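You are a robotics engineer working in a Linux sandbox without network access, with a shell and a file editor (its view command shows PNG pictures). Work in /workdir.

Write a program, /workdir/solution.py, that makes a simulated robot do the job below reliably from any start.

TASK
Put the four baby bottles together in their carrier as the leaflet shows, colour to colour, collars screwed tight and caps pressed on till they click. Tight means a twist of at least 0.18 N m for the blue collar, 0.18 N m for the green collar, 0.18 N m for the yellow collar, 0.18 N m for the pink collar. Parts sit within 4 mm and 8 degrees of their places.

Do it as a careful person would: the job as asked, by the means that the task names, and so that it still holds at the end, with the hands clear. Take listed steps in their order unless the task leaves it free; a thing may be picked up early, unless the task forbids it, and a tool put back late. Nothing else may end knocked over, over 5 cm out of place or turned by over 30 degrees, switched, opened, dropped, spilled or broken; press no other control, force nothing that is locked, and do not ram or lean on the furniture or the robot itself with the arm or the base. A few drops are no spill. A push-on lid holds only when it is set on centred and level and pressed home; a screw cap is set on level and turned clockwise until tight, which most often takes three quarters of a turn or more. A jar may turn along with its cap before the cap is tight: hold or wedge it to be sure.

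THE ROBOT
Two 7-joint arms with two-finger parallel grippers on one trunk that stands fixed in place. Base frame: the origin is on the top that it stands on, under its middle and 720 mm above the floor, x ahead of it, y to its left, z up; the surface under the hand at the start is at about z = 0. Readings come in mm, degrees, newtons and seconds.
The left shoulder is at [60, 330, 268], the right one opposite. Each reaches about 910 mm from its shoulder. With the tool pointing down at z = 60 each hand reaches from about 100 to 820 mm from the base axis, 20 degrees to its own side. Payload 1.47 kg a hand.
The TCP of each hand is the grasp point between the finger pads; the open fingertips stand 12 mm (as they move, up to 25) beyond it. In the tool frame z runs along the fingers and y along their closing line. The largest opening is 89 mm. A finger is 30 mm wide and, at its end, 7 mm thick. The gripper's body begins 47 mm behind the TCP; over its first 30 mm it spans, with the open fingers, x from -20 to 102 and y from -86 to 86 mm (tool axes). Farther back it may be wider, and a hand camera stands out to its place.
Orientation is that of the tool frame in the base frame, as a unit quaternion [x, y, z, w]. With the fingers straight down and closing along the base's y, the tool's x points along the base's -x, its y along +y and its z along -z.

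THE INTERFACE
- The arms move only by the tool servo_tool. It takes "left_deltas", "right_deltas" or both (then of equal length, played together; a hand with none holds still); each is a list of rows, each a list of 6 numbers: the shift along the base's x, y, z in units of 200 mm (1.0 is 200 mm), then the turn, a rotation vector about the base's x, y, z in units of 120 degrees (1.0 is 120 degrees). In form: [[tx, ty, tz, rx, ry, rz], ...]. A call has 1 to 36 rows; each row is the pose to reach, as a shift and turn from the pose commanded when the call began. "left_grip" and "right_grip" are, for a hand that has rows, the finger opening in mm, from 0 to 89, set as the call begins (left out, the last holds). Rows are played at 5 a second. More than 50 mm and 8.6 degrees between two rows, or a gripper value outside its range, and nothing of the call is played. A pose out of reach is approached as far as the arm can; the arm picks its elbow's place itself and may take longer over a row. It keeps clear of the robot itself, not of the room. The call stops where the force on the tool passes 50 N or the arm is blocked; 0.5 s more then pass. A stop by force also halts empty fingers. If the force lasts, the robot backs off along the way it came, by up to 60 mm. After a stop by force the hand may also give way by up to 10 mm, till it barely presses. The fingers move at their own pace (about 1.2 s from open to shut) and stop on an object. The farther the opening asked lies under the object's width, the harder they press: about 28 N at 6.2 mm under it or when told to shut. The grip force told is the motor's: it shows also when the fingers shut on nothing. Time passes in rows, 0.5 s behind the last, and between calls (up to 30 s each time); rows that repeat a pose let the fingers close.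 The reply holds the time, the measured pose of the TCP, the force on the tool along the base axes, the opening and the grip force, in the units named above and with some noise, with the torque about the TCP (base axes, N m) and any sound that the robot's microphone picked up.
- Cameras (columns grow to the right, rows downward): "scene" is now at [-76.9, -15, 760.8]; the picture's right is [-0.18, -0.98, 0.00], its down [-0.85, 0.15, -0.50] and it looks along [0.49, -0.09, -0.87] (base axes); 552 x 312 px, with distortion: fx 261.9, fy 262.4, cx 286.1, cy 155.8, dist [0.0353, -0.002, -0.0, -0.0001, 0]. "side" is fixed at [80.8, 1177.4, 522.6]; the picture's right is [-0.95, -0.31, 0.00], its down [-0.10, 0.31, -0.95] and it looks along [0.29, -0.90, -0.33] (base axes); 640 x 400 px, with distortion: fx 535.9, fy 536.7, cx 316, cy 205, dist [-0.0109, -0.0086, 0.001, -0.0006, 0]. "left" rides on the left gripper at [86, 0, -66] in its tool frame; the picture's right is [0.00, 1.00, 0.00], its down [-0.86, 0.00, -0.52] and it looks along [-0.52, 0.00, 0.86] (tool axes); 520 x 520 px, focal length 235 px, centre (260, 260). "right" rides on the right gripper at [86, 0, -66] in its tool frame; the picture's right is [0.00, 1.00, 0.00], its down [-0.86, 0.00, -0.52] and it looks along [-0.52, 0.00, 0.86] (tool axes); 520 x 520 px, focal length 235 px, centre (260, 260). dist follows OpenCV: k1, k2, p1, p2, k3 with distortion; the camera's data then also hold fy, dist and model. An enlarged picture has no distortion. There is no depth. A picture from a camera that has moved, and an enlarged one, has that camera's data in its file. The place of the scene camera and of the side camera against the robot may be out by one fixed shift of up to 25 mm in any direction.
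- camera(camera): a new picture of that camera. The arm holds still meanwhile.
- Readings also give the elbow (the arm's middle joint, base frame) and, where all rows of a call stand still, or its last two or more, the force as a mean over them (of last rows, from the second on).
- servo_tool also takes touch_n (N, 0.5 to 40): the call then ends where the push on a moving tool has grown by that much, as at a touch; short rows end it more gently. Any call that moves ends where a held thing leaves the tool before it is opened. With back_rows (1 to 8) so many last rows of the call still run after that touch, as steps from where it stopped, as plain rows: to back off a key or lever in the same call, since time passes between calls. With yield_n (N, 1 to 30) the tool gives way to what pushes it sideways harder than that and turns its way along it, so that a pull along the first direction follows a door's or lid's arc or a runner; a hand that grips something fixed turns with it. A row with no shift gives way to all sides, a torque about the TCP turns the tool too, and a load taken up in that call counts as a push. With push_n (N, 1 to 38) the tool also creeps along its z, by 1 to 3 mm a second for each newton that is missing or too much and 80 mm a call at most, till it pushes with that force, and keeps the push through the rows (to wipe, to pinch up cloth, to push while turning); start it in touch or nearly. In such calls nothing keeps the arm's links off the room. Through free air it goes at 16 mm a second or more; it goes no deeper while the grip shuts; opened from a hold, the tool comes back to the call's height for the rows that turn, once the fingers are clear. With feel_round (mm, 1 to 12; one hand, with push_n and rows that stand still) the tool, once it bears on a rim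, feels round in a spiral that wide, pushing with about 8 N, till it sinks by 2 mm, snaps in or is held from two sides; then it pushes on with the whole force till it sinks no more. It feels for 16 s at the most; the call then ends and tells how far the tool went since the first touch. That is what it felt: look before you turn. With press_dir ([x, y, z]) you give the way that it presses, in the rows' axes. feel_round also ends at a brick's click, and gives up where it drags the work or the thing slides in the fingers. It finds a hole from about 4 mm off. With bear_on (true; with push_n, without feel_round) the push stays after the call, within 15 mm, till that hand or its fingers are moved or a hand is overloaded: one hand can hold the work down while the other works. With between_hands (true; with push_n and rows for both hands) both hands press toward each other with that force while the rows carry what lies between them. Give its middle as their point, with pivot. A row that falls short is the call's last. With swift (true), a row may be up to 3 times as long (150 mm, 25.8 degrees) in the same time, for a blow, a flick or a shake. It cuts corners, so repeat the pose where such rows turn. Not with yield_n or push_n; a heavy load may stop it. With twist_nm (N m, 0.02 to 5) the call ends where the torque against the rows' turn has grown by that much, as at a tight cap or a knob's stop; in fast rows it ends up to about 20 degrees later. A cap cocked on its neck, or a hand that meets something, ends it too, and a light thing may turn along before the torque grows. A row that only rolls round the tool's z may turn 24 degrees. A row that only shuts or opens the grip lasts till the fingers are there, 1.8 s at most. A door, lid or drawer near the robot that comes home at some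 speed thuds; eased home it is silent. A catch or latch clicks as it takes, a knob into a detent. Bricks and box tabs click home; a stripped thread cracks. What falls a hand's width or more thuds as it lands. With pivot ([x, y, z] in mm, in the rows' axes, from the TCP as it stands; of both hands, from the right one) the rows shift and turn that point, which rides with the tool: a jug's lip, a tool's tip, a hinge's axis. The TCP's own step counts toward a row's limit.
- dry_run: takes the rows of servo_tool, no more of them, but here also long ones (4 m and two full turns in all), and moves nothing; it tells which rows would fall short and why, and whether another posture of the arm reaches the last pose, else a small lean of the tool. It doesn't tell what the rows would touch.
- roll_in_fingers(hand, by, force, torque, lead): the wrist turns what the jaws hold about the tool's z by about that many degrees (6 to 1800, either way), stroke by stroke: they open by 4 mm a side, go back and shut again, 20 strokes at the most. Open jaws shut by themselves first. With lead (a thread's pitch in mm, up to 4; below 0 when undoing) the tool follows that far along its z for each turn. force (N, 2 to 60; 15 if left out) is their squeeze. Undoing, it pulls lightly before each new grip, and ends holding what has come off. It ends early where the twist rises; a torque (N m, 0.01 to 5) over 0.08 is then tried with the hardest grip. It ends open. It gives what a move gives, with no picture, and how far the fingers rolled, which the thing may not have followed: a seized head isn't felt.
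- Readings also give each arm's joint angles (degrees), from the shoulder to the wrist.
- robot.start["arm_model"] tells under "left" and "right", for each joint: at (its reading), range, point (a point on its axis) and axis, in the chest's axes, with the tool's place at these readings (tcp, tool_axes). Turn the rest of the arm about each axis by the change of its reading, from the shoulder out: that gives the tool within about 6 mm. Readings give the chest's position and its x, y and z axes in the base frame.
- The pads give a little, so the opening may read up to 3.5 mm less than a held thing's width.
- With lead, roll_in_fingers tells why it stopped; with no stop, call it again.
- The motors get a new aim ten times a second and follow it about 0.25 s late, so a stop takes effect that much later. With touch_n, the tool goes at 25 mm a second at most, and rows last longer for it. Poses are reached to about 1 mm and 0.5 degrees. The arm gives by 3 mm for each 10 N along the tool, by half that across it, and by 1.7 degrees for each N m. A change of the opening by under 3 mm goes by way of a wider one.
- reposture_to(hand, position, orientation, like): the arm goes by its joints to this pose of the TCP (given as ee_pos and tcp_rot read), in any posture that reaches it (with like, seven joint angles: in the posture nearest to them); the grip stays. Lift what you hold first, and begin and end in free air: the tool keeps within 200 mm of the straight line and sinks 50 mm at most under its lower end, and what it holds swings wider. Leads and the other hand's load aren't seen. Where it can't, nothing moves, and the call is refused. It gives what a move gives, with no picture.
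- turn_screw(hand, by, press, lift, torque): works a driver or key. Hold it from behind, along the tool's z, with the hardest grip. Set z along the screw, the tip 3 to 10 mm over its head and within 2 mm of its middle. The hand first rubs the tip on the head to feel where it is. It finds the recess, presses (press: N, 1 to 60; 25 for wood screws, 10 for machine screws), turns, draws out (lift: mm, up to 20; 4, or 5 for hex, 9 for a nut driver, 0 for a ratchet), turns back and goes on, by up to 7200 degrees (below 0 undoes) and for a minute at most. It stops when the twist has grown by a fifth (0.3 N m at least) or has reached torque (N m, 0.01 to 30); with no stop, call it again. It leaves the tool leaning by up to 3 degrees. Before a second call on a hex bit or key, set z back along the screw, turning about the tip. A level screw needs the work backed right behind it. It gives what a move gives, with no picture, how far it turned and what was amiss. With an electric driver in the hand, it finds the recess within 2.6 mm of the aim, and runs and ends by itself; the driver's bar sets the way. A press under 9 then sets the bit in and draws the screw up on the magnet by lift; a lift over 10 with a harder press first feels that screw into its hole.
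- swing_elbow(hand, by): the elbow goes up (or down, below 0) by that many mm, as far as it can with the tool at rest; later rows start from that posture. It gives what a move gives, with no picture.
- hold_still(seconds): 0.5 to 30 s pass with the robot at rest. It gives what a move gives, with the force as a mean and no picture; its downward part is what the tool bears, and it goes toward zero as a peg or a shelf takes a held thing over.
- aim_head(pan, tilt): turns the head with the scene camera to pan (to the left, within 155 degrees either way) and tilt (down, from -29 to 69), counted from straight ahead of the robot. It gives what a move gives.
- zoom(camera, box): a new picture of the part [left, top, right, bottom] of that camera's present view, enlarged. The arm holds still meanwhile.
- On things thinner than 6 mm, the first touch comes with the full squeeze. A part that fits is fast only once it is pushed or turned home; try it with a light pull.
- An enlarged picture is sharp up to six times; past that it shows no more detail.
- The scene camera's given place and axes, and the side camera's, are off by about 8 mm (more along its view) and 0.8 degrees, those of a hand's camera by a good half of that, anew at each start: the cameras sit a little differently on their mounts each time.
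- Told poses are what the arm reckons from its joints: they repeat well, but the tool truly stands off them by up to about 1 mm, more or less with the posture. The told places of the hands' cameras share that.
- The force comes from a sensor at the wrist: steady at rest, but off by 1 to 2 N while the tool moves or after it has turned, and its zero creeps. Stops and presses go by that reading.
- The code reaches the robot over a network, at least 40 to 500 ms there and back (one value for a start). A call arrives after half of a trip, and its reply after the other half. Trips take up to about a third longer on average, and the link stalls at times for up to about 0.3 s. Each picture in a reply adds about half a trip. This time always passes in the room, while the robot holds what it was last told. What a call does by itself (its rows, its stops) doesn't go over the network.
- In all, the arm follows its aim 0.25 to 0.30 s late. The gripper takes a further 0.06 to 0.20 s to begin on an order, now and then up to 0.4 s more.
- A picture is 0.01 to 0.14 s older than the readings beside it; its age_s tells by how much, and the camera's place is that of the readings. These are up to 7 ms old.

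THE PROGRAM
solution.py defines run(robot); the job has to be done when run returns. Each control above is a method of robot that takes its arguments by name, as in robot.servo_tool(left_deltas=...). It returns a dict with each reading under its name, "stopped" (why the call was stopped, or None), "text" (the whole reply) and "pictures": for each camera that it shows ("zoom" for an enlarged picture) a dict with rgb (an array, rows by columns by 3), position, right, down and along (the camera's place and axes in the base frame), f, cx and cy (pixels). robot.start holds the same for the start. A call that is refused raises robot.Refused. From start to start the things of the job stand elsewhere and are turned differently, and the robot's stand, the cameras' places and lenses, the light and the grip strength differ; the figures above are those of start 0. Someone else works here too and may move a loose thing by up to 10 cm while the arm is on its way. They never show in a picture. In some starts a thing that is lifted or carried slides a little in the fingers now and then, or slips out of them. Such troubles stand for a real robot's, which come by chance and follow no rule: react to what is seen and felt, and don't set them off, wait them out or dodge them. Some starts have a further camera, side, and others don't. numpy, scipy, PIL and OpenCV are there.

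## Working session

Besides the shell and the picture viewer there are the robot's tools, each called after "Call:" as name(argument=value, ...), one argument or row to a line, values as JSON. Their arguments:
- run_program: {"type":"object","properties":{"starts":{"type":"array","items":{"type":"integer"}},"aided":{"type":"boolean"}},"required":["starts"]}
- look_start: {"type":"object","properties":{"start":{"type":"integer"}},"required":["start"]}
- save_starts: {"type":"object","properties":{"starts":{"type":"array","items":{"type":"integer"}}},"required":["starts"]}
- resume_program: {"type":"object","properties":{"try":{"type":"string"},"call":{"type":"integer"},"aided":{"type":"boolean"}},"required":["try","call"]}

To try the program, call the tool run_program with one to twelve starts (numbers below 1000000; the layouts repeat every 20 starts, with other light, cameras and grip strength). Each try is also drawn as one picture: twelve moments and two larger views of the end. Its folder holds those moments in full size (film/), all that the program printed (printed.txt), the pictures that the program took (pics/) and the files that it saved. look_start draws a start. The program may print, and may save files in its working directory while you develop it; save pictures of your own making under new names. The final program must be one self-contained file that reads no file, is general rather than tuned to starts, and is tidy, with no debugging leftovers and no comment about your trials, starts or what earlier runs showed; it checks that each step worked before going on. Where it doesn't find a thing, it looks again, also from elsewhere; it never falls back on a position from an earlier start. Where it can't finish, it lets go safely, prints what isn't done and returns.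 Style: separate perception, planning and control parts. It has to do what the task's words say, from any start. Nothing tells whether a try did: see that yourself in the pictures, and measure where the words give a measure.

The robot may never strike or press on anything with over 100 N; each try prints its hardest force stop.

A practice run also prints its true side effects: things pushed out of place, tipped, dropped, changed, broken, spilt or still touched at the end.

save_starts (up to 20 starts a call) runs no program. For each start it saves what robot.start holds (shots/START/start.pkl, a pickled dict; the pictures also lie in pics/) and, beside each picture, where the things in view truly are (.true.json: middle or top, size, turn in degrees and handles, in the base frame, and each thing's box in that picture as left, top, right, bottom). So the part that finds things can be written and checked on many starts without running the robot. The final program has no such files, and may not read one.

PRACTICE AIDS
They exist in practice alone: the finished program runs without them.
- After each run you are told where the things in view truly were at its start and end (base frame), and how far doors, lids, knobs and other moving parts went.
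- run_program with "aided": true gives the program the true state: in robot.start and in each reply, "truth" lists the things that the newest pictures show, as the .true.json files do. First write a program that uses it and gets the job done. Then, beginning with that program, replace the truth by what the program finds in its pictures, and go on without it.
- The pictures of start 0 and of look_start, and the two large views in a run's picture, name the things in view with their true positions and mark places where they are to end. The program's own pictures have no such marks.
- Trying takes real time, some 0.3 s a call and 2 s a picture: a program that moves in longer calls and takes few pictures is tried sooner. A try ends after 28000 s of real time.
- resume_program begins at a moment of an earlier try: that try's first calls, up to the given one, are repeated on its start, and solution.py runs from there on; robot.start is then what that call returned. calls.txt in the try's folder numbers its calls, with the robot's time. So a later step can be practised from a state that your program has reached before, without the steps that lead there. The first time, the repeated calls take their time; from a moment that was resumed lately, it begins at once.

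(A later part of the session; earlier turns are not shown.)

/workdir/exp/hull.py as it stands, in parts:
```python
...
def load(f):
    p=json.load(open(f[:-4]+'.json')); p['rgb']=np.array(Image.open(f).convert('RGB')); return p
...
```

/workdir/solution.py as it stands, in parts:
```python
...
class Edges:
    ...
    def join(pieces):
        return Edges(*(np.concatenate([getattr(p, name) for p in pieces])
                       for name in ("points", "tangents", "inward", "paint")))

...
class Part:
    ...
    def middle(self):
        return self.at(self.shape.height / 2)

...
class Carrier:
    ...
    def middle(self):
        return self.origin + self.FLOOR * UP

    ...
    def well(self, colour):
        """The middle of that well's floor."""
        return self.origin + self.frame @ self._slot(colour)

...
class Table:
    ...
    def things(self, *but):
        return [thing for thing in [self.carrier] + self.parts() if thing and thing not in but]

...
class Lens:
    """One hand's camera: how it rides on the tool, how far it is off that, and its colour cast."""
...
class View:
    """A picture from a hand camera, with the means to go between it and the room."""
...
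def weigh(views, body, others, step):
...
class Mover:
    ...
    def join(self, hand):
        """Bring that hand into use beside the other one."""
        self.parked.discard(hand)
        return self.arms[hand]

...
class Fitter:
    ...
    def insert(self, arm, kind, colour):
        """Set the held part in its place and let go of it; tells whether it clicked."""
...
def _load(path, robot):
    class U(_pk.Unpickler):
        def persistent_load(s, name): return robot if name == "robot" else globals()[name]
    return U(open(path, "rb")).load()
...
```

View /workdir/view/a.png

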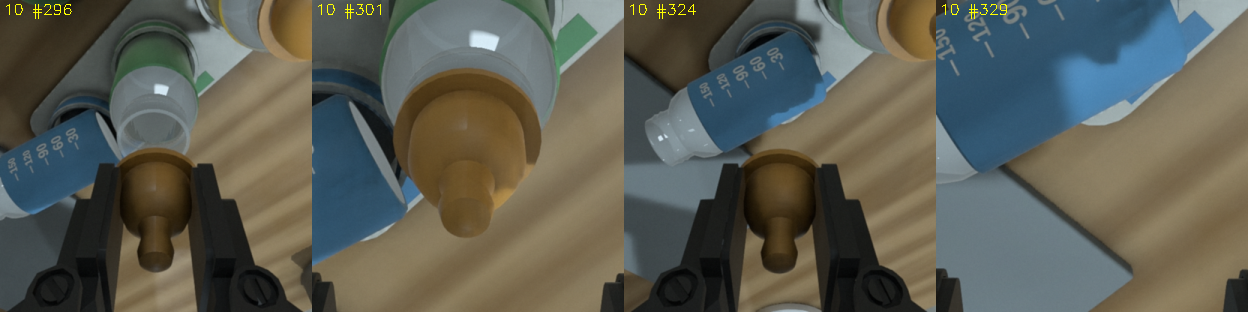

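```bash
cd /workdir && sed -n 1,200p dev.py | head -150; grep -n "^27[6-9]\|^#27[6-9]\| 27[6-9] " runs/038_start1010/calls.txt | cut -c1-200 | head
```

```text
# ---------------------------------------------------------------- development wrapper
import pickle as _pk, time as _tm, traceback as _tb, os as _os, resource as _rs
np.set_printoptions(precision=1, suppress=True, linewidth=220)
_log = open("log.txt", "w", buffering=1)
_S = {"n": 0, "truth": [], "clock": 0.0, "rec": [], "pic": 0}
def _L(*a): print(f"#{_S['n']} [{_S['clock']:.0f}]", *a, file=_log)
class _Proxy:
    def __init__(s, r): s._r = r; s.start = r.start; s.Refused = r.Refused
    def __getattr__(s, name):
        f = getattr(s._r, name)
        def call(**kw):
            if _S["clock"] > _MAXCLOCK or _S.get("mishaps", 0) > _MAXMISHAPS: raise _Abort
            _S["n"] += 1
            try: r = f(**kw)
            except Exception as x: _L(name, "REFUSED", x); raise
            _S["clock"] = r.get("clock", _S["clock"])
            if r.get("truth") and name in ("camera", "zoom"): _S["truth"] = r["truth"]
            if name == "dry_run":
                if "fall short" in r["text"]: _L("  dry", r["text"][:300])
            elif name in ("camera", "zoom"): _S["pic"] += 1; _L("  " + name, _S["pic"])
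            else:
                h = kw.get("hand") or ("left" if "left_deltas" in kw else "right")
                P = Pose(np.array(r[h + "_ee_pos"]), Rotation.from_quat(r[h + "_tcp_rot"]).as_matrix())
                extra = [l for l in r["text"].split("\n") if not l.startswith(("left_", "right_", "chest", "head", "clock", "left joints", "right joints", "truth"))]
                _L("  ", h[0], len(kw.get(h + "_deltas", [])), {k: (round(v, 2) if isinstance(v, float) else v) for k, v in kw.items() if "deltas" not in k and k not in ("position", "orientation", "like", "hand")}, "" if name == "servo_tool" else name, P.position, P.attitude.round(0), "F", r[h + "_contact_force"], "Mz", r[h + "_moment"][2], "w", r[h + "_gripper_width"], round(r[h + "_gripper_force"]), "q", np.round(r[h + "_joint angles"]).astype(int), " | ".join(e.split(";")[0].replace("the force on the tool changed by as much as was asked", "touch").replace(f" ({h} hand)", "") for e in extra if not e.startswith("stops so far"))[:200])
            return r
        return call
def _true(part):
    key = {"bottle": part.colour + " baby", "teat": "teat", "collar": part.colour + " collar", "cap": part.colour + " bottle cap"}[part.kind]
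    c = [t for t in _S["truth"] if key in t["name"]]
    if not c: return ""
    t = min(c, key=lambda t: np.linalg.norm(part.middle - t["centre"]))
    return f"ERR {part.middle - t['centre']} tilt {t['tilt']}"
def _P(p): return f"{p.name} {p.middle} t{p.tilt:.1f} {_true(p)}" if p else "None"
def _wrap(cls, name, before=None, after=None):
    f = getattr(cls, name)
    def g(*a, **k):
        if before: _L(name, before(*a, **k))
        r = f(*a, **k)
        if after: _L(name, "->", after(r, *a, **k))
        return r
    setattr(cls, name, g)
_close = fit_closely
def fit_closely(v, guess, others, stiffness):
    r = _close(v, guess, others, stiffness)
    _S["rec"].append(dict(n=_S["n"], pic=_S["pic"], tcp=v.tool[0], opening=v.opening, lens=dict(vars(v.lens)), guess=guess, result=r, others=list(others), stiffness=stiffness, steps=(), truth=_S["truth"]))
    e = weigh([v], r, others, 1.0)
    _L("close", f"snug {snugness(v, r, others):.2f} score {e.score:.2f}/{e.points}", _P(r), "moved", r.middle - guess.middle)
    return r
def _lean(g): return np.degrees(np.arctan2(g.held.axis[0], -g.held.axis[2]))
_wrap(Scout, "survey", None, lambda r, s: f"carrier {s.table.carrier.origin} {bearing(s.table.carrier.frame[:,0]):.1f} leaflet {s.table.leaflet.origin} missing {s.table.missing()} " + str([(h, a.lens.error[:3], np.degrees(a.lens.error[3:])) for h, a in s.mover.arms.items()]) + "".join("\n      " + _P(p) for p in s.table.loose if p.tilt > 6))
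_wrap(GripPlanner, "next_transfer", None, lambda r, *a: r and f"{r.hand} {_P(r.part)} lean {_lean(r.grip):.0f} cost {r.pick.cost:.1f} open {r.pick.opening} goal {r.goal.middle} t{r.goal.tilt:.0f}")
_wrap(Scout, "examine_held", None, lambda r, s, arm, v: f"{r} origin {arm.grip.held.origin} lean {_lean(arm.grip):.1f} roll {np.degrees(arm.grip.held.axis[1]):.1f}")
_wrap(Mover, "straighten", lambda s, arm: f"{arm.hand} drift {s._drift(arm):.0f}", lambda r, *a: r)
_wrap(Scout, "examine_seat", None, lambda r, s, arm, v, c: f"{getattr(r,'score',r):.2f} carrier {s.table.carrier.origin} {bearing(s.table.carrier.frame[:,0]):.1f} " + (_P(s.table.stacks[c][0]) if s.table.stacks[c] else str(s.table.carrier.well(c))))
_wrap(Scout, "search", lambda s, near=None: f"{s.table.missing()} {near}", lambda r, s, near=None: f"{s.table.missing()} {_P(s.table.loose[-1]) if s.table.loose else ''}")
_wrap(Scout, "_find", None, lambda r, s, v, w, g, oc=True: f"{len(v)} views, gone {[p.name for p in g]} " + ("; ".join(f"{x.score:.2f} {_P(x.part)}" for x in r) if len(w) < 8 else str([round(float(x.score), 2) for x in r])))
_wrap(Scout, "_refind_carrier", None, lambda r, s, v: f"{r} {s.table.carrier.origin}")
_wrap(Scout, "_trace_towel", None, lambda r, s: f"{len(r[0])} views, middle {s.table.ground.towel.middle} cells {len(s.table.ground.towel.cells)} touching {[p.name for p in s.table.loose if s.table.ground.towel.touches(p)]}")
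_wrap(Scout, "_calibrate", None, lambda r, s, h: f"{h} {s.table.carrier.origin} {[round(weigh([v], s.table.carrier, (), 1.5).score, 2) for v in r]}")
_wrap(GripPlanner, "on_towel", lambda s, place, o, way: f"{place} {o} {way}", lambda r, *a: r and f"{r[0]} {r[1].position} {r[1].attitude}")
_wrap(Draper, "put_back", lambda s: f"home {s.table.towel_as_found.middle} now {s.table.ground.towel.middle}", lambda r, s: f"{r} miss {s.table.towel_as_found.middle - s.table.ground.towel.middle}")
class _Abort(Exception): pass
_mi = Mishap.__init__
def _minit(s, *a):
    _mi(s, *a); _L("MISHAP", *a); _S["mishaps"] = _S.get("mishaps", 0) + 1
Mishap.__init__ = _minit
class _Pickler(_pk.Pickler):
    def persistent_id(s, o):
        if isinstance(o, type) and globals().get(o.__name__) is o and o.__module__ == Pose.__module__: return o.__name__
        if isinstance(o, _Proxy): return "robot"
def _save(fitter):
    with open(f"state_{_S['n']}.pkl", "wb") as f: _Pickler(f).dump(fitter)
def _load(path, robot):
    class U(_pk.Unpickler):
        def persistent_load(s, name): return robot if name == "robot" else globals()[name]
    return U(open(path, "rb")).load()
for _name in ("fit", "tighten", "press_cap"):
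    _wrap(Fitter, _name, lambda s, *a: (_save(s), a)[1])
_RESUME = None; _MAXCLOCK = 2600; _MAXMISHAPS = 8
def _experiment(fitter): assemble(fitter.table, fitter)
#EXTRA
_run = run
def run(robot):
    t0 = _tm.time()
    try:
        if _RESUME:
            _S["n"] = int(_RESUME.split("_")[-1][:-4]); _S["clock"] = robot.start["clock"]
            _experiment(_load(_RESUME, _Proxy(robot)))
        else: _run(_Proxy(robot))
    except _Abort: print("ABORTED by the development limits")
    except Exception: _L(_tb.format_exc()); print(_tb.format_exc()[-600:])
    def plain(x):
        if isinstance(x, (Part, Carrier, Leaflet)): return (type(x).__name__, {k: v for k, v in vars(x).items() if not (k == "frame" and isinstance(x, Part))})
        return [plain(y) for y in x] if isinstance(x, list) else x
    _pk.dump([{k: plain(v) for k, v in r.items()} for r in _S["rec"]], open("fits.pkl", "wb"))
    print(f"calls {_S['n']} pics {_S['pic']} clock {_S['clock']:.0f} real {_tm.time() - t0:.0f} cpu {_tm.process_time():.0f} MB {_rs.getrusage(0).ru_maxrss // 1024} cpus {_os.cpu_count()}")
276:276 443.5 s dry_run
277:277 448.1 s servo_tool
278:278 450.0 s servo_tool
279:279 450.1 s zoom
```

```bash
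cd /workdir && grep -l "fits.pkl" exp/*.py | head; ls -t exp | head -30; sed -n 1,304p src/b_fit.py
```

```text
exp/fits.py
exp/solution_029.py
fa1.py
lay.py
e21.py
z1.py
e20.py
top.py
e19.py
e18.py
edit_towel3.py
e17.py
edit_towel2.py
pl13.py
edit_towel1.py
src_029
pl12.py
e16.py
solution_029.py
src_twohand
e15.py
warp.py
e14.py
e11.py
hull.py
ed.py
e13.py
pl11.py
src_before_ctx6
e12.py
pl10.py
gr1.py

# ======================================================================================
# Perception
# ======================================================================================


def soft_step(x, width):
    return np.clip(0.5 + x / (2 * width), 0, 1)


def tones(rgb):
    """Log brightness, redness and yellowness of each pixel."""
    r, g, b = np.log(cv2.GaussianBlur(rgb.astype(np.float32), (0, 0), 0.6) + 6).transpose(2, 0, 1)
    return np.dstack([(r + g + b) / 3, r - g, (r + g) / 2 - b])


def wood_tone(pictures):
    """The table's colour in a camera's pictures, against which all other colours are judged."""
    chroma = np.concatenate([tones(p["rgb"])[:300:3, ::3, 1:].reshape(-1, 2) for p in pictures])
    red, yellow = chroma.T
    return np.median(chroma[(red > 0.1) & (red < 0.55) & (yellow > 0.25) & (yellow < 0.95)], 0)


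def disc(diameter):
    return cv2.getStructuringElement(cv2.MORPH_ELLIPSE, (int(diameter) | 1,) * 2)


def patches(mask, seeds):
    """The connected pieces of a mask that hold a seed."""
    labels, _ = ndimage.label(mask)
    return np.isin(labels, labels[seeds > 0]) & (mask > 0)


def cloth_mask(tone, stripe):
    """The towel's pixels: its red, and the mixtures of red and white next to that; a stripe is so many pixels wide."""
    _, red, yellow = cv2.GaussianBlur(tone, (0, 0), 0.3 + stripe / 25).transpose(2, 0, 1)
    stray = np.abs(yellow + 0.25 - 0.57 * red)
    mixed = np.uint8((red > -0.03) & (stray < 0.08) | (red > 0.42) & (stray < 0.14))
    cloth = patches(cv2.morphologyEx(mixed, cv2.MORPH_OPEN, disc(stripe / 4)), cv2.erode(mixed & (red > 0.42), disc(stripe)))
    return np.uint8(ndimage.binary_fill_holes(cv2.morphologyEx(np.uint8(cloth), cv2.MORPH_CLOSE, disc(stripe))))


def paint_shares(tone):
    """How surely each pixel has each paint or is glass, from its hue against the wood's; last, its lightness."""
    light, red, yellow = tone.transpose(2, 0, 1)
    off_grey = red - 0.52 * yellow
    rich = soft_step(yellow - 0.19, 0.1)
    reddish = soft_step(red - 0.17 * yellow + 0.005, 0.04)
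    return np.dstack([
        soft_step(-0.6 * red - 0.8 * yellow - 0.69, 0.13) * soft_step(-yellow - 0.5, 0.08),
        soft_step(-off_grey - 0.22, 0.12) * soft_step(yellow + 0.5, 0.08) * soft_step(-red - 0.2, 0.06),
        rich * (1 - reddish) * soft_step(red + 0.25, 0.05),
        soft_step(off_grey - 0.19, 0.1) * soft_step(-yellow - 0.02, 0.07),
        rich * reddish * soft_step(0.12 + 0.3 * yellow - red, 0.05),
        soft_step(-yellow - 0.22, 0.08) * soft_step(yellow + 0.85, 0.1) * soft_step(0.16 - np.abs(off_grey), 0.05),
        light / 0.6]).astype(np.float32)


def camera_axes(picture):
    return Rotation.from_matrix(np.array([picture["right"], picture["down"], picture["along"]]).T).as_matrix()


class Lens:
    """One hand's camera: how it rides on the tool, how far it is off that, and its colour cast."""

    def __init__(self, picture, tool):
        position, rotation = tool
        self.place = (np.array(picture["position"]) - position) @ rotation
        self.axes = rotation.T @ camera_axes(picture)
        self.focal, self.width = picture["f"], len(picture["rgb"])
        self.error = np.zeros(6)
        self.wood = wood_tone([picture])

    def on(self, tool):
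        """The camera's place and axes for a pose of the tool."""
        position, rotation = tool
        eye = position + rotation @ (self.place + self.axes @ self.error[:3])
        return eye, rotation @ self.axes @ Rotation.from_rotvec(self.error[3:]).as_matrix()

    def frame(self, tool, points):
        """The square of the picture that holds the points."""
        eye, axes = self.on(tool)
        local = (points - eye) @ axes
        pixels = np.clip(self.width / 2 + self.focal * local[:, :2] / np.maximum(local[:, 2:], 1), 0, self.width)
        half = max(np.ptp(pixels, axis=0).max(), self.width / 6) / 2
        middle = np.clip((pixels.min(0) + pixels.max(0)) / 2, half, self.width - half)
        return [*map(float, middle - half), *map(float, middle + half)]


class View:
    """A picture from a hand camera, with the means to go between it and the room."""

    def __init__(self, picture, lens, tcp, opening):
        self.picture, self.lens, self.opening = picture, lens, opening
        self.tool = (np.array(tcp, float), camera_axes(picture) @ lens.axes.T)
        self.focal = picture["f"]
        self.centre = np.array([picture["cx"], picture["cy"]]) - 0.5
        self.extent = np.array(picture["rgb"].shape[1::-1])
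        self.remount()
        self.recolour()

    def recolour(self):
        """Take over the lens's present colour cast."""
        self.tones = tones(self.picture["rgb"])
        self.tones[..., 1:] -= self.lens.wood
        self.cloth = cloth_mask(self.tones, min(8 * self.focal / self.eye[2], 40))
        self.paints = paint_shares(self.tones) * (1 - self.cloth[..., None])

    def remount(self):
        """Take over the lens's present correction."""
        self.eye, self.axes = self.lens.on(self.tool)
        self.open = self._unobstructed()

    def _unobstructed(self):
        mask = np.ones(self.extent[::-1], np.uint8)
        position, rotation = self.tool
        pick = np.array(np.meshgrid([0, 1], [0, 1], [0, 1])).reshape(3, -1).T
        for low, high in gripper_boxes(self.opening)[:-3]:
            corners = np.where(pick, high + 0.7, low - 0.7) @ rotation.T + position
            if self.depth(corners).min() > 3:
                hull = cv2.convexHull(np.clip(self.project(corners), -2e4, 2e4).astype(np.int32))
                cv2.fillConvexPoly(mask, hull, 0)
        return mask

    def depth(self, points):
        return (points - self.eye) @ self.axes[:, 2]

    def project(self, points):
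        local = (points - self.eye) @ self.axes
        depth = local[..., 2:]
        return np.where(depth > 1, self.centre + self.focal * local[..., :2] / np.maximum(depth, 1), -1e4)

    def sample(self, image, pixels, smooth=True):
        grid = pixels.reshape(-1, pixels.shape[-2], 2).astype(np.float32)
        mode = cv2.INTER_LINEAR if smooth else cv2.INTER_NEAREST
        return cv2.remap(image, grid, None, mode).reshape(pixels.shape[:-1] + image.shape[2:])

    def sees(self, points):
        return self.sample(self.open, self.project(points), smooth=False) > 0

    def shows_cloth(self, points):
        return self.sample(self.cloth, self.project(points), smooth=False) > 0


@dataclass
class Scan:
    """How much like each predicted edge the picture looks, at a row of offsets across it."""
    view: View
    points: np.ndarray
    gradients: np.ndarray
    offsets: np.ndarray
    response: np.ndarray
    paint: np.ndarray
    contrast: np.ndarray
    inside: np.ndarray

    REACH = 9
    BAND = 2


def scan_edges(view, body, others, step):
    """Search the picture across the body's visible edges, in steps of so many mm."""
    distance = np.linalg.norm(body.middle - view.eye)
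    if view.depth(body.middle) < 0.3 * distance:
        return None
    reliance = np.clip(step, 0.3, 1.0)
    step = max(step, 0.6 * view.depth(body.middle) / view.focal)
    edges = body.edges(view.eye, float(np.clip(np.round(2.5 * step), 2.5, 5.0)))
    edges = edges[view.sees(edges.points) & ~view.shows_cloth(edges.points + 2 * edges.inward)]
    edges = edges[~blocked(edges.points, view.eye, others)]
    if len(edges.points) < 8:
        return None
    pixels = view.project(edges.points)
    across = unit(view.project(edges.points + 0.1 * edges.tangents) - pixels)[:, ::-1] * [1, -1]
    inward = ((view.project(edges.points + 0.1 * edges.inward) - pixels) * across).sum(1)
    across *= np.where(inward > 0, -1, 1)[:, None]
    local = (edges.points - view.eye) @ view.axes
    gradients = np.c_[across, -(across * local[:, :2]).sum(1) / local[:, 2]] @ view.axes.T
    ticks = np.arange(-Scan.REACH - Scan.BAND, Scan.REACH + Scan.BAND + 1) * step
    line = pixels[:, None] + (across * view.focal / local[:, 2:])[:, None] * ticks[:, None]

    def jump(values):
        count, band = 2 * Scan.REACH + 1, Scan.BAND
        return sum(values[:, k:k + count] - values[:, band + 1 + k:band + 1 + k + count] for k in range(band)) / band

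    painted = (edges.paint != UNPAINTED) & (edges.paint != GLASS)
    share = np.take_along_axis(view.sample(view.paints, line), edges.paint[:, None, None], 2)[..., 0]
    contrast = np.clip(jump(share), -1, 1) * painted[:, None]
    change = np.linalg.norm(jump(view.sample(view.tones, line)) * [1.0, 2.0, 1.6], axis=2)
    change = change / (change + 0.1 + 0.15 * min(step, 1.0))
    inside = ndimage.uniform_filter1d(share, 3, axis=1)[:, :2 * Scan.REACH + 1].clip(0, 1)
    trust = painted[:, None] * reliance
    response = trust * (change * (0.25 + 0.75 * inside) + 0.8 * contrast) + (1 - trust) * 0.7 * change
    clear = ndimage.minimum_filter1d(view.sample(view.open, line, smooth=False), 2 * Scan.BAND + 1, axis=1)
    response = np.maximum(response, 0) * clear[:, Scan.BAND:-Scan.BAND]
    return Scan(view, edges.points, gradients, ticks[Scan.BAND:-Scan.BAND], response, edges.paint, contrast, inside)


def match_edges(scan, expected, window):
    """The offset of the best edge near the expected one, and the weight it deserves."""
    step = scan.offsets[1] - scan.offsets[0]
    nearness = np.exp(-0.5 * ((scan.offsets - expected[:, None]) / (window * step)) ** 2)
    padded = np.pad(scan.response, ((0, 0), (1, 1)), constant_values=np.inf)
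    peaks = (scan.response >= padded[:, :-2]) & (scan.response > padded[:, 2:])
    rating = scan.response * peaks * nearness
    best = np.clip(rating.argmax(1), 1, len(scan.offsets) - 2)
    rows = np.arange(len(best))
    before, peak, after = (scan.response[rows, best + k] for k in (-1, 0, 1))
    found = scan.offsets[best] + step * np.clip(0.5 * (after - before) / (2 * peak - before - after + 1e-6), -1, 1)
    weight = np.minimum(rating[rows, best], 0.8) / (1 + ((found - expected) / (0.5 * window * step)) ** 2)
    return found, weight / (2.5 * step) ** 2


def solve_edges(scans, jacobians, stiffness, pull):
    """The small motion that lays the predicted edges on the seen ones, against a Gaussian prior."""
    motion = np.zeros(len(pull))
    for window in (7, 5, 3.5, 2.5, 2, 2):
        normal, target = stiffness.copy(), stiffness @ pull
        for scan, jacobian in zip(scans, jacobians):
            found, weight = match_edges(scan, jacobian @ motion, window)
            normal += (jacobian.T * weight) @ jacobian
            target += (jacobian.T * weight) @ found
        motion = np.linalg.solve(normal, target)
    return motion


def motion_jacobian(scan, pivot):
    return np.c_[scan.gradients, np.cross(scan.points - pivot, scan.gradients)]


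def looseness(shift, turn, frame=np.eye(3)):
    """A prior's stiffness from how far (mm, degrees) a body may be off along and about frame's axes."""
    stiffness = np.zeros((6, 6))
    stiffness[:3, :3] = frame / np.broadcast_to(shift, 3) ** 2 @ frame.T
    stiffness[3:, 3:] = frame / np.radians(np.broadcast_to(turn, 3)) ** 2 @ frame.T
    return stiffness


def nudged(body, motion):
    """The body after a small shift and a turn about its middle."""
    rotation = Rotation.from_rotvec(motion[3:]).as_matrix()
    return body.moved(rotation, body.middle + motion[:3] - rotation @ body.middle)


def fit_body(views, body, others, stiffness, steps):
    """Move the body till its edges lie on those in the pictures, searching ever more finely."""
    total = np.zeros(6)
    for step in steps:
        scans = [s for s in (scan_edges(v, body, others, step) for v in views) if s]
        if not scans:
            break
        motion = solve_edges(scans, [motion_jacobian(s, body.middle) for s in scans], stiffness, -total)
        body = nudged(body, motion)
        total += motion
    return body



SNUG = 0.33


def snugness(view, body, others):
    """How exactly the body's edges lie on those in a close picture."""
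    scan = scan_edges(view, body, others, 0.25)
    if not scan:
        return 0.0
    peaks = scan.response >= ndimage.maximum_filter1d(scan.response, 5, axis=1)
    return float((np.minimum(scan.response, 0.55) * peaks * np.exp(-0.5 * (scan.offsets / 0.45) ** 2)).max(1).mean())


def fit_closely(view, guess, others, stiffness):
    """Fit a part to one close picture, starting from many leans and depths, which such a picture tells worst."""
    def rating(part):
        motion = np.r_[part.middle - guess.middle, np.cross(guess.axis, part.axis)]
        return snugness(view, part, others) - 0.006 * min(np.sqrt(motion @ stiffness @ motion), 4)

    def best_near(part, leans, depths, steps, *extra):
        starts = [nudged(part, np.r_[depth * ray, lean * hinge]) for lean, depth in product(leans, depths)]
        return max((fit_body([view], start, others, stiffness, steps) for start in [*starts, *extra]), key=rating)

    ray, rough = unit(guess.middle - view.eye), (1.2, 0.6, 0.4, 0.3)
    hinge = unit(np.cross(guess.axis, ray)) * np.radians(min(200 / guess.size, 6))
    best = best_near(guess, range(-3, 4), (0, -5, 5), rough, guess.upright())
    for _ in range(2):
        if snugness(view, best, others) < SNUG:
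            best = best_near(fit_body([view], best, others, stiffness, (2.5, 1.5)), range(-5, 6), (0, -8, 8), rough, best)
    return best_near(best, (-0.4, 0, 0.4), (0, -2, 2), (0.4, 0.3, 0.2, 0.2))


ALL_WAYS = [UP, -UP] + [about(heading(360 * k / count), tilt) @ UP
                        for tilt, count in ((50, 8), (88, 12), (115, 10)) for k in range(count)]


def fit_any_way(view, guess, others, stiffness):
    """Fit a part to one close picture, whichever way it points; the guess has the benefit of the doubt."""
    def promise(part):
        return snugness(view, part, others) + 0.15 * weigh([view], part, others, 1.0).score

    first = fit_closely(view, guess, others, stiffness)
    turned = [fit_body([view], first.pointing(axis), others, looseness(8, 15), (2.5, 1.5, 0.8, 0.5)) for axis in ALL_WAYS]
    starts = [first.pointing(-first.axis), *sorted(turned, key=promise)[-3:]]
    rivals = [fit_closely(view, start, others, stiffness) for start in starts]
    return max([first, *rivals], key=lambda part: snugness(view, part, others) + 0.025 * (part is first))
```

```bash
cd /workdir && cat exp/fits.py; sed -n 1,119p src/c_find.py | head -70
```

```text
import sys; sys.path.insert(0,'/workdir/exp')
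from h import *
import json
from PIL import Image
def obj(x):
    if isinstance(x,list): return [obj(y) for y in x]
    if isinstance(x,tuple) and x and x[0] in('Part','Carrier','Leaflet'): return getattr(B,x[0])(**x[1])
    return x
def loadpic(run,n):
    f=glob.glob(f'{run}/pics/{n:03d}_*.json'); f=[g for g in f if 'true' not in g][0]
    p=json.load(open(f)); p['rgb']=np.array(Image.open(f[:-5]+'.png').convert('RGB')); return p
def recs(run):
    R=pickle.load(open(run+'/fits.pkl','rb'))
    return [{k:obj(v) for k,v in r.items()} for r in R]
def viewof(run,r):
    have=sorted((int(os.path.basename(f).split('_')[0]),f) for f in glob.glob(run+'/pics/*.png'))
    have=[h for h in have if h[0]>0]
    k=r['pic']-1
    while 'zoom' not in have[k][1]: k-=1
    p=loadpic(run,have[k][0])
    lens=B.Lens.__new__(B.Lens); vars(lens).update(r['lens'])
    v=B.View(p,lens,r['tcp'],r['opening']); v.rgb=p['rgb']; return v
def true_of(r,part):
    key={"bottle": part.colour + " baby", "teat": "teat", "collar": part.colour + " collar", "cap": part.colour + " bottle cap"}[part.kind]
    c=[t for t in r['truth'] if key in t['name']]
    return min(c,key=lambda t:np.linalg.norm(part.middle-t['centre'])) if c else None

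class TableGrid:
    """Cells over the part of the table that the arms can reach."""
    CELL = 4.0
    X = np.arange(-120.0, 800.0, CELL)
    Y = np.arange(-900.0, 860.0, CELL)

    @classmethod
    def points(cls, height):
        x, y = np.meshgrid(cls.X, cls.Y, indexing="ij")
        return np.dstack([x, y, np.full_like(x, height)])

    @classmethod
    def mosaic(cls, views, layer, height):
        """An image layer of the views, laid on a level plane and averaged over those that see each cell."""
        points = cls.points(height)
        total, count = 0.0, 1e-6
        for view in views:
            pixels = view.project(points)
            steepness = unit(view.eye - points)[..., 2]
            weight = view.sample(view.open, pixels, smooth=False) * np.clip(steepness, 0, 0.8) ** 3
            total, count = total + view.sample(layer(view), pixels) * weight[..., None], count + weight
        return total / count[..., None]

    @classmethod
    def peaks(cls, image, height, least, most):
        image = cv2.GaussianBlur(image.astype(np.float32), (0, 0), 1.8)
        rows, columns = np.nonzero((image == ndimage.maximum_filter(image, 9)) & (image > least))
        order = np.argsort(-image[rows, columns])[:most]
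        return [np.array([cls.X[rows[k]], cls.Y[columns[k]], height]) for k in order]

    @classmethod
    def lookup(cls, image, points):
        rows = np.clip(np.round((points[..., 0] - cls.X[0]) / cls.CELL).astype(int), 0, len(cls.X) - 1)
        columns = np.clip(np.round((points[..., 1] - cls.Y[0]) / cls.CELL).astype(int), 0, len(cls.Y) - 1)
        return image[rows, columns]


@dataclass
class Evidence:
    """How well a body's edges agree with the pictures.

    outline: how cleanly its paint ends where it should, and how much of its glass is there;
    creases: the share of its other edges that are there; points: how much outline was in sight."""
    outline: float = 0.0
    creases: float = 0.0
    points: int = 0

    @property
    def score(self):
        return 0.85 * self.outline + 0.15 * self.creases


def weigh(views, body, others, step):
    scans = [s for s in (scan_edges(v, body, others, step) for v in views) if s]
    if not scans:
        return Evidence()
    paint, contrast, inside, response = (np.concatenate([getattr(s, name) for s in scans])
                                         for name in ("paint", "contrast", "inside", "response"))
    near = slice(Scan.REACH - 1, Scan.REACH + 2)
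    outline = np.where(paint == GLASS, inside[:, Scan.REACH - 1], contrast[:, near].max(1))[paint != UNPAINTED]
    sharp = (response[:, near].max(1) > 0.1) & (np.abs(response[:, 5:-5].argmax(1) + 5 - Scan.REACH) <= 1)
    creases = sharp[(paint == UNPAINTED) | (paint == GLASS)]
    return Evidence(float(outline.sum() / (len(outline) + 3)), float((creases.sum() + 2) / (len(creases) + 4)), len(outline))


ON_TABLE = looseness([20, 20, 0.05], [0.05, 0.05, 10])


def guess_carriers(view):
```

```bash
cd /workdir && cat > exp/gone1.py <<'EOF'
import sys,glob,os,json,pickle; sys.path.insert(0,'/workdir')
os.chdir('/tmp')
import importlib.util, numpy as np
from PIL import Image
spec=importlib.util.spec_from_file_location('solution','/workdir/solution.py'); S=importlib.util.module_from_spec(spec); sys.modules['solution']=S; spec.loader.exec_module(S)
def obj(x):
    if isinstance(x,list): return [obj(y) for y in x]
    if isinstance(x,tuple) and x and x[0] in('Part','Carrier','Leaflet'): return getattr(S,x[0])(**x[1])
    return x
for run in sys.argv[1:]:
    run='/workdir/runs/'+run
    have=sorted((int(os.path.basename(f).split('_')[0]),f) for f in glob.glob(run+'/pics/*.png')); have=[h for h in have if h[0]>0]
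    states=sorted((int(f.split('_')[-1][:-4]),f) for f in glob.glob(run+'/state_*.pkl'))
    out={}
    for r in pickle.load(open(run+'/fits.pkl','rb')):
        if r['others']: continue
        held=obj(r['result'])
        if held.kind=='bottle' or held.middle[2]<120: continue
        T=S._load([f for n,f in states if n<r['n']][-1],None).table
        c=min(S.COLOURS,key=lambda c:np.linalg.norm((T.carrier.well(c)-held.middle)[:2]))
        if np.linalg.norm((T.carrier.well(c)-held.middle)[:2])>20 or not T.stacks[c]: continue
        f=have[r['pic']-1][1]; p=json.load(open(f[:-4]+'.json')); p['rgb']=np.array(Image.open(f).convert('RGB'))
        lens=S.Lens.__new__(S.Lens); vars(lens).update(r['lens']); v=S.View(p,lens,r['tcp'],r['opening'])
        st=T.stacks[c]; es=[S.weigh([v],b,T.things(b)+[held],2.5) for b in (st[0],st[-1])]
        out.setdefault(held.kind,[]).append(' '.join(f'{e.outline:.2f}/{e.points}' for e in es[:1+(len(st)>1)]))
    print(run[-8:])
    for k,v in out.items(): print('  ',k,' | '.join(v))
EOF
python exp/gone1.py 038_start1010 038_start1002 038_start1084 038_start1012 038_start1001 038_start1017 038_start1093
```

```text
tart1010
   teat 0.61/63 | 0.62/69 | 0.60/62 | 0.26/62 | 0.27/62 | 0.28/64 | 0.26/62
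   collar 0.33/55 0.77/20 | 0.22/55 0.75/18 | 0.46/55 0.79/20
   cap 0.48/40 0.69/39 | 0.37/40 0.69/40 | 0.52/40 0.71/39
tart1002
   teat 0.70/62 | 0.72/69 | 0.71/68 | 0.60/62
   collar 0.47/58 0.77/32 | 0.34/54 0.73/22 | 0.27/56 0.76/22 | 0.46/55 0.80/17 | 0.46/55 0.77/17
   cap 0.51/41 0.70/38 | 0.45/39 0.76/40 | 0.30/40 0.74/39 | 0.62/40 0.73/40
tart1084
   teat 0.63/62 | 0.67/67 | 0.59/62 | 0.68/68
   collar 0.28/56 0.80/20 | 0.44/55 0.85/23 | 0.48/58 0.84/37 | 0.48/61 0.83/33
   cap 0.48/40 0.69/39 | 0.51/40 0.66/47 | 0.53/40 0.70/45 | 0.59/42 0.76/46 | 0.46/41 0.72/39
tart1012
   teat 0.57/61 | 0.58/62 | 0.56/61 | 0.52/62
   collar 0.28/56 0.78/21 | 0.35/56 0.78/20 | 0.36/57 0.80/18 | 0.33/54 0.79/17 | 0.27/56 0.83/23 | 0.44/54 0.84/21
   cap 0.40/41 0.67/39 | 0.49/41 0.76/39 | 0.40/40 0.72/40 | 0.61/40 0.75/40
tart1001
   teat 0.72/68 | 0.57/63 | 0.63/62 | 0.60/65
   collar 0.38/55 0.82/17 | 0.40/55 0.85/21 | 0.38/58 0.83/23 | 0.45/55 0.75/21
   cap 0.53/41 0.60/39 | 0.49/41 0.65/38 | 0.47/41 0.71/36 | 0.59/40 0.78/39
tart1017
   teat 0.63/61 | 0.50/60 | 0.57/60 | 0.53/59
   collar 0.31/55 0.78/20 | 0.40/60 0.85/32 | 0.35/55 0.76/23 | 0.38/55 0.75/20
   cap 0.38/40 0.70/40 | 0.48/40 0.71/39 | 0.45/40 0.69/40 | 0.59/40 0.75/39
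tart1093
   teat 0.67/62 | 0.62/68 | 0.62/63 | 0.56/62
   collar 0.42/56 0.78/21 | 0.27/55 0.81/22 | 0.46/53 0.83/22 | 0.38/54 0.85/22
   cap 0.51/40 0.73/41 | 0.59/39 0.72/39 | 0.43/39 0.65/41 | 0.53/39 0.73/40
```

```bash
cd /workdir && grep -n "put_back\|_trace_towel\|on_towel\|MISHAP\|turn_up" runs/038_start1093/log.txt | cut -c1-230; cat exp/top.py
```

```text
66:#90 [111] _trace_towel -> 4 views, middle [ 542.  -563.2    0. ] cells 1397 touching []
185:#166 [274] MISHAP the teat is not in the fingers, which stand at 0 mm
291:#227 [405] MISHAP the teat is not in the fingers, which stand at 0 mm
612:#477 [839] _trace_towel -> 4 views, middle [ 535.3 -490.5    0. ] cells 2357 touching ['green collar']
657:#522 [916] _trace_towel -> 4 views, middle [ 567.7 -398.     0. ] cells 2522 touching []
658:#522 [916] put_back home [ 542.  -563.2    0. ] now [ 567.7 -398.     0. ]
659:#522 [916] on_towel [ 567.7 -398.     0. ] 60 [array([ 0.,  0., 90.]), array([ -25.7, -165.2,    0. ])]
660:#522 [916] on_towel -> right [ 568.  -396.    20.8] [157.6   0.    0. ]
678:#544 [947] _trace_towel -> 4 views, middle [ 535.6 -529.4    0. ] cells 2309 touching []
679:#544 [947] on_towel [ 535.6 -529.4    0. ] 60 [array([ 0.,  0., 90.]), array([  6.4, -33.8,   0. ])]
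680:#544 [947] on_towel -> right [ 536.  -528.    20.8] [157.4   0.    0. ]
698:#566 [978] _trace_towel -> 4 views, middle [ 537.3 -554.6    0. ] cells 2231 touching []
699:#566 [978] put_back -> True miss [ 4.6 -8.6  0. ]
858:#682 [1188] put_back home [ 542.  -563.2    0. ] now [ 537.3 -554.6    0. ]
859:#682 [1188] put_back -> True miss [ 4.6 -8.6  0. ]
import sys; sys.path.insert(0,'/workdir')
import re,glob,os,json,numpy as np,cv2,tools
from PIL import Image
def pics(run):
    run='/workdir/runs/'+run
    L=open(run+'/log.txt').read().split('\n')
    have=[h for h in sorted((int(os.path.basename(f).split('_')[0]),f) for f in glob.glob(run+'/pics/*.png')) if h[0]>0]
    sets=[];cur=[]
    for l in L:
        if m:=re.match(r'#(\d+) \[\d+\]   camera (\d+)',l): cur.append(have[int(m[2])-1][1] if int(m[2])<=len(have) else None)
        if m:=re.search(r'trace_towel -> 4 views, middle \[\s*(\S+)\s+(\S+)',l): sets.append((cur[-4:],np.array([float(m[1]),float(m[2])])))
    return sets,cur
def top(f,c,z=20,R=170,s=1.25):
    j=json.load(open(f[:-4]+'.json')); im=np.array(Image.open(f).convert('RGB'))
    g=np.arange(-R,R,1/s); X,Y=np.meshgrid(c[0]-g,c[1]-g,indexing='ij')
    P=np.dstack([X,Y,0*X+z])-j['position']; d=P@j['along']
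    u=j['cx']+j['f']*(P@j['right'])/d; v=j['cy']+j['f']*(P@j['down'])/d
    o=cv2.remap(im,u.astype('f'),v.astype('f'),cv2.INTER_LINEAR)
    k=int(R*s); cv2.circle(o,(k,k),int(50*s),(0,255,255),1); cv2.drawMarker(o,(k,k),(0,255,255))
    return o,np.linalg.norm(np.array(j['position'][:2])-c)
if __name__=='__main__':
    ims=[];lab=[]
    for a in sys.argv[1:]:
        r,w=a.split(':'); sets,cur=pics(r); c=sets[0][1]
        fs=sets[0][0] if w=='s' else sets[-1][0] if w=='e' else cur[-4:]
        o=min((top(f,c) for f in fs),key=lambda t:t[1])[0]; ims.append(o); lab.append(a[4:])
    tools.montage(ims,4,'/workdir/view/a.png',1,lab)
```

```bash
cd /workdir && python exp/top.py 038_start1093:s 038_start1093:e 038_start1084:s 038_start1084:e; sed -n 560,660p runs/038_start1093/log.txt | grep -v "zoom\|camera\|close snug" | cut -c1-150 | head -70; ls runs/038_start1093/ | grep state | tr '\n' ' '
```

```text
#430 [774]    r 4 {'push_n': 20}  [ 360.8 -106.3  144.9] [-9.  0. -1.] F [0.3, -0.3, 17.7] Mz 0.0 w 42.0 27 q [  40  -12   -4  144   -1   47 -134] 
#431 [778]    r 15 {'push_n': 20, 'twist_nm': 0.26}  [ 360.4 -106.3  141.3] [81. -1. -0.] F [-0.9, 1.2, 19.7] Mz 0.0 w 42.0 28 q [  9 -13  28 145   7 
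#432 [780]    r 1 {'right_grip': 58.0}  [ 360.4 -106.4  141.3] [81. -1.  0.] F [0.1, 0.6, -0.9] Mz -0.01 w 58.4 0 q [  9 -13  28 145   7  46 130] 
#433 [781]    r 3 {}  [ 360.  -107.6  165.8] [81. -1.  0.] F [0.1, 0.6, -0.8] Mz -0.01 w 58.4 0 q [  9 -16  27 142   8  51 129] 
#434 [785]    r 15 {}  [ 360.  -107.6  165.3] [-8. -0. -1.] F [-0.2, 0.0, 0.2] Mz -0.01 w 58.4 0 q [  41  -14   -4  143   -3   51 -132] 
#435 [786]    r 2 {}  [ 359.8 -107.3  151.7] [-8. -0. -0.] F [0.0, 0.0, 0.1] Mz -0.01 w 58.4 0 q [  41  -12   -4  144   -2   49 -134] 
#436 [787]    r 3 {'touch_n': 5}  [ 360.2 -107.2  142.1] [-9. -0.  0.] F [0.1, -0.2, 0.1] Mz 0.0 w 58.4 0 q [  41  -11   -4  144   -1   47 -134] 
#437 [789]    r 1 {'right_grip': 0.0}  [ 360.2 -107.1  142.3] [-9. -0.  0.] F [0.0, -0.2, 0.2] Mz 0.01 w 42.0 27 q [  41  -11   -4  144   -1   47 -134
#438 [790]    r 3 {'push_n': 20}  [ 361.2 -106.   141.9] [-9. -0.  0.] F [-5.3, -4.5, 22.0] Mz -0.02 w 42.0 28 q [  41  -11   -4  144   -1   47 -134] 
#439 [792]    r 4 {'push_n': 33}  [ 360.3 -106.7  141.8] [-8.  0. -1.] F [-2.8, -0.5, 30.3] Mz 0.0 w 42.0 27 q [  41  -12   -4  145   -2   46 -134] 
#440 [793]    r 14 {'push_n': 33, 'twist_nm': 0.27}  [ 360.3 -105.9  141.3] [-33.   1.  -0.] F [-0.2, -0.2, 0.6] Mz 0.01 w 42.0 28 q [  38  -12   -2  
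#441 [794]    r 1 {'right_grip': 58.0}  [ 360.2 -106.   141.1] [-33.   1.  -0.] F [0.1, 0.1, -0.5] Mz 0.0 w 58.4 0 q [  38  -12   -2  145    0   45 -1
#442 [796]    r 3 {}  [ 360.5 -106.5  176.9] [-33.   1.  -0.] F [0.0, 0.2, -0.5] Mz 0.0 w 58.4 0 q [  38  -16   -2  142    0   52 -110] 
#443 [797]    r 2 {}  [ 360.  -105.8  207.5] [-33.   1.  -0.] F [0.1, 0.1, -0.4] Mz 0.01 w 58.4 0 q [  38  -18   -2  139    0   58 -110] 
#443 [797] fit ('collar', 'green')
#443 [797] next_transfer -> right green collar [ 535.1 -446.    11.9] t3.1 ERR [ 0.1  1.  -1.1] tilt 8 lean 0 cost 0.9 open 63 goal [ 528.  -324.     
#445 [801]    r 15 {'right_grip': 63.0}  [ 532.4 -443.1   92. ] [-51.   0.  -3.] F [0.1, 0.4, -0.2] Mz 0.0 w 63.2 0 q [  13   14  -26  126    7   39 -
#448 [805]    r 2 {}  [ 529.  -437.6   83.7] [-51.  -1.  -8.] F [0.3, 0.3, -0.6] Mz -0.01 w 63.2 0 q [  17   13  -28  131    0   32 -140] 
#449 [808]    r 8 {'touch_n': 5}  [ 533.9 -444.    29.1] [-51.  -1.  -8.] F [-0.2, 0.0, 0.4] Mz 0.0 w 63.2 0 q [  14   22  -25  130    8   24 -145] 
#450 [810]    r 1 {'right_grip': 0.0}  [ 533.9 -443.9   29.1] [-51.  -1.  -8.] F [-0.1, 0.1, 0.4] Mz 0.0 w 50.1 28 q [  14   22  -25  130    8   24 -1
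#451 [811]    r 3 {}  [ 533.8 -444.2   54.6] [-51.  -1.  -8.] F [-0.1, 0.3, -0.3] Mz -0.01 w 50.1 27 q [  16   18  -27  130    5   28 -143] 
#453 [814]    r 8 {}  [ 528.  -323.7   83.1] [-45.   0.  -0.] F [-0.2, -0.3, 0.1] Mz 0.0 w 50.1 27 q [  20   13  -20  128    7   40 -139] 
#454 [814] examine_held -> True origin [-1.  -0.3 26. ] lean -0.7 roll -0.1
#455 [816]    r 3 {}  [ 527.3 -323.2   45.7] [-45.  -0.  -1.] F [-0.1, 0.1, 0.0] Mz 0.0 w 50.1 27 q [  22   18  -21  129   11   34 -142] 
#456 [818]    r 10 {'touch_n': 3}  [ 527.9 -322.6   26.1] [-45.  -1.  -1.] F [0.2, -0.1, 0.6] Mz 0.0 w 50.1 27 q [  22   21  -20  129   12   31 -142] 
#457 [820]    r 1 {'right_grip': 63.0}  [ 527.8 -322.6   26.1] [-45.  -0.  -1.] F [0.1, -0.2, -0.2] Mz 0.0 w 62.8 0 q [  22   21  -20  129   12   31 -
#458 [821]    r 3 {}  [ 526.9 -322.3   90.9] [-45.  -0.  -1.] F [0.0, 0.0, -0.1] Mz 0.0 w 62.8 0 q [  23   12  -22  128    5   41 -137] 
#460 [824]    r 10 {'right_grip': 88.0}  [ 535.1 -523.2  220.6] [-81.   0.   0.] F [0.0, 0.3, -0.5] Mz 0.0 w 88.0 0 q [   8   10  -33  108    6   64 -
#464 [827]    r 11 {'right_grip': 88.0}  [ 580.1 -549.8  219.5] [-161.    0.   -0.] F [0.3, 0.7, -0.8] Mz 0.0 w 88.0 0 q [ 13  24 -43  94  17  69 -54]
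#468 [831]    r 13 {'right_grip': 88.0}  [ 555.5 -601.4  220.4] [109.  -0.   0.] F [0.0, 0.6, -0.8] Mz 0.0 w 88.0 0 q [ 20  31 -61  94  28  72  24] 
#470 [831] straighten right drift 61
#472 [833]    r 4 {}  [ 515.8 -580.3  309.4] [109.   0.  -0.] F [0.0, 0.6, -0.9] Mz -0.01 w 88.0 0 q [ 31  19 -71  93  18  81  29] 
#473 [836]    r 0 {} reposture_to [ 515.5 -579.9  309.7] [109.   0.   0.] F [0.3, 0.3, -0.7] Mz 0.0 w 88.0 0 q [-27   8  -2  94   0  78  42] 
#473 [836] straighten -> True
#475 [839]    r 11 {'right_grip': 88.0}  [ 507.1 -583.1  219.8] [29.  0.  0.] F [0.1, 0.0, 0.3] Mz 0.01 w 88.0 0 q [-22   9  -8 107   2  64 120] 
#477 [839] _trace_towel -> 4 views, middle [ 535.3 -490.5    0. ] cells 2357 touching ['green collar']
#477 [839] next_transfer -> left green collar [ 528.5 -323.9    9.5] t0.0 ERR [-0.5  0.1 -0.5] tilt 0 lean 28 cost 15.1 open 63 goal [480.  108.    9.
#479 [843]    r 13 {}  [ 179.4 -559.8  350.3] [118.  -0.   0.] F [0.6, 0.5, -0.8] Mz 0.0 w 88.0 0 q [-26 -47 -22 132 -16  93  20] 
#481 [851]    l 33 {'left_grip': 63.0}  [ 505.6 -301.    86.8] [135.  -0.  28.] F [-1.8, -1.2, 0.5] Mz 0.14 w 63.2 0 q [ 41  56  23  70 -40  33  33] 
#484 [854]    l 2 {}  [ 509.3 -303.9   78.4] [135.  -0.  28.] F [-1.7, -1.0, 0.2] Mz 0.13 w 63.2 0 q [ 41  58  22  68 -39  33  33] 
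#485 [858]    l 8 {'touch_n': 5}  [ 527.4 -321.4   30.4] [135.  -0.  28.] F [0.0, -0.2, 0.0] Mz 0.01 w 63.2 0 q [ 44  70  21  54 -38  35  30] 
#486 [859]    l 1 {'left_grip': 0.0}  [ 527.4 -321.4   30.7] [135.  -0.  28.] F [-0.1, -0.2, -0.1] Mz 0.02 w 50.1 27 q [ 44  70  21  54 -38  35  30] 
#487 [861]    l 3 {}  [ 527.6 -321.9   56. ] [135.  -0.  28.] F [-0.1, -0.2, -0.2] Mz 0.01 w 50.1 27 q [ 44  67  22  54 -38  36  29] 
#489 [867]    r 17 {'right_grip': 0.0}  [ 526.8 -424.4   90.3] [ 64.  14. -15.] F [0.3, 0.0, -0.3] Mz 0.01 w 0.0 19 q [-15  20  -3 114  20  59  85] 
#490 [870]    r 10 {'touch_n': 5}  [ 526.5 -423.8   28.2] [ 65.  14. -15.] F [-0.2, 0.1, 1.5] Mz 0.0 w 0.0 19 q [-15  27  -3 115  22  52  82] stopped 
#491 [872]    r 6 {'push_n': 12, 'bear_on': True}  [ 527.5 -423.3   27.8] [ 65.  13. -14.] F [-2.0, -0.6, 11.8] Mz -0.02 w 0.0 19 q [-15  27  -3 115  
#493 [878]    l 22 {}  [480.  110.   88.1] [75.  0. 28.] F [0.6, -1.4, -0.8] Mz -0.06 w 50.1 27 q [-56  51  76 128 -32  42 -66] 
#494 [878] examine_held -> True origin [-11.6  -0.1  27.8] lean 30.8 roll -0.1
#495 [880]    l 3 {}  [481.  112.3  49.2] [75. -0. 31.] F [0.4, -1.2, -0.6] Mz -0.06 w 50.1 27 q [-54  56  71 128 -36  37 -68] 
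#496 [882]    l 10 {'touch_n': 3}  [481.4 112.2  30.4] [75. -0. 31.] F [-0.1, 0.1, 0.5] Mz 0.0 w 50.1 27 q [-52  57  68 128 -37  35 -68] stopped in ro
#497 [883]    l 1 {'left_grip': 63.0}  [481.1 112.2  30.5] [75.  0. 31.] F [-0.1, 0.0, -0.2] Mz 0.01 w 62.8 0 q [-52  57  68 128 -37  35 -68] 
#498 [884]    l 3 {}  [490.3 144.3  86.1] [75.  0. 31.] F [0.3, 0.1, 0.0] Mz -0.01 w 62.8 0 q [-62  54  77 127 -32  44 -71] 
#499 [886]    r 3 {}  [ 525.7 -420.4   79.9] [ 65.  14. -15.] F [0.1, 0.1, 0.0] Mz 0.02 w 0.0 19 q [-14  21  -4 115  21  58  84] 
#501 [890]    r 17 {}  [ 179.1 -560.3  350.2] [118.   0.   0.] F [-0.1, 0.8, -0.8] Mz 0.01 w 0.0 19 q [-26 -48 -22 132 -16  93  20] 
#501 [890] straighten left drift 77
#503 [893]    l 10 {}  [489.8 143.6 309.6] [75.  0.  0.] F [1.2, 0.8, -0.7] Mz 0.0 w 62.8 0 q [-63  26 102 105 -26  82 -61] 
#504 [896]    l 0 {} reposture_to [490.2 143.5 309.4] [75.  0. -0.] F [1.0, 1.1, -0.5] Mz 0.01 w 62.8 0 q [  8  -2  15 106   0  76 -82] 
#504 [896] straighten -> False
#506 [901]    l 23 {}  [179.1 560.1 349.9] [-118.   -0.    0.] F [1.0, 1.6, 0.3] Mz 0.0 w 62.8 0 q [-49 -43  -8 133  -6  90   7] 
#508 [905]    r 12 {'right_grip': 88.0}  [ 503.3 -514.1  220.4] [36.  0.  0.] F [-0.5, 0.0, -0.3] Mz 0.0 w 88.4 0 q [-25   2   3 115   0  62 121] 
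#512 [908]    r 11 {'right_grip': 88.0}  [ 552.9 -527.   220.3] [116.  -0.   0.] F [-0.2, 0.7, -0.5] Mz 0.0 w 88.4 0 q [-27  12   6 104  -1  64  43] 
#516 [912]    r 13 {'right_grip': 88.0}  [ 570.7 -472.4  219.5] [-154.    0.   -0.] F [-0.1, 0.5, -0.8] Mz 0.0 w 88.4 0 q [-29  12  15 104  -4  65 -40
#520 [916]    r 11 {'right_grip': 88.0}  [ 524.4 -452.2  220.4] [-74.  -0.   0.] F [-0.3, 0.2, -0.3] Mz 0.0 w 88.4 0 q [ -33    3   18  115   -1   62 
#522 [916] _trace_towel -> 4 views, middle [ 567.7 -398.     0. ] cells 2522 touching []
#522 [916] put_back home [ 542.  -563.2    0. ] now [ 567.7 -398.     0. ]
#522 [916] on_towel [ 567.7 -398.     0. ] 60 [array([ 0.,  0., 90.]), array([ -25.7, -165.2,    0. ])]
#522 [916] on_towel -> right [ 568.  -396.    20.8] [157.6   0.    0. ]
state_108.pkl state_124.pkl state_140.pkl state_156.pkl state_171.pkl state_217.pkl state_232.pkl state_248.pkl state_264.pkl state_299.pkl state_318.pkl state_355.pkl state_371.pkl state_399.pkl state_415.pkl state_443.pkl state_584.pkl state_614.pkl state_631.pkl state_648.pkl state_665.pkl state_90.pkl 
```

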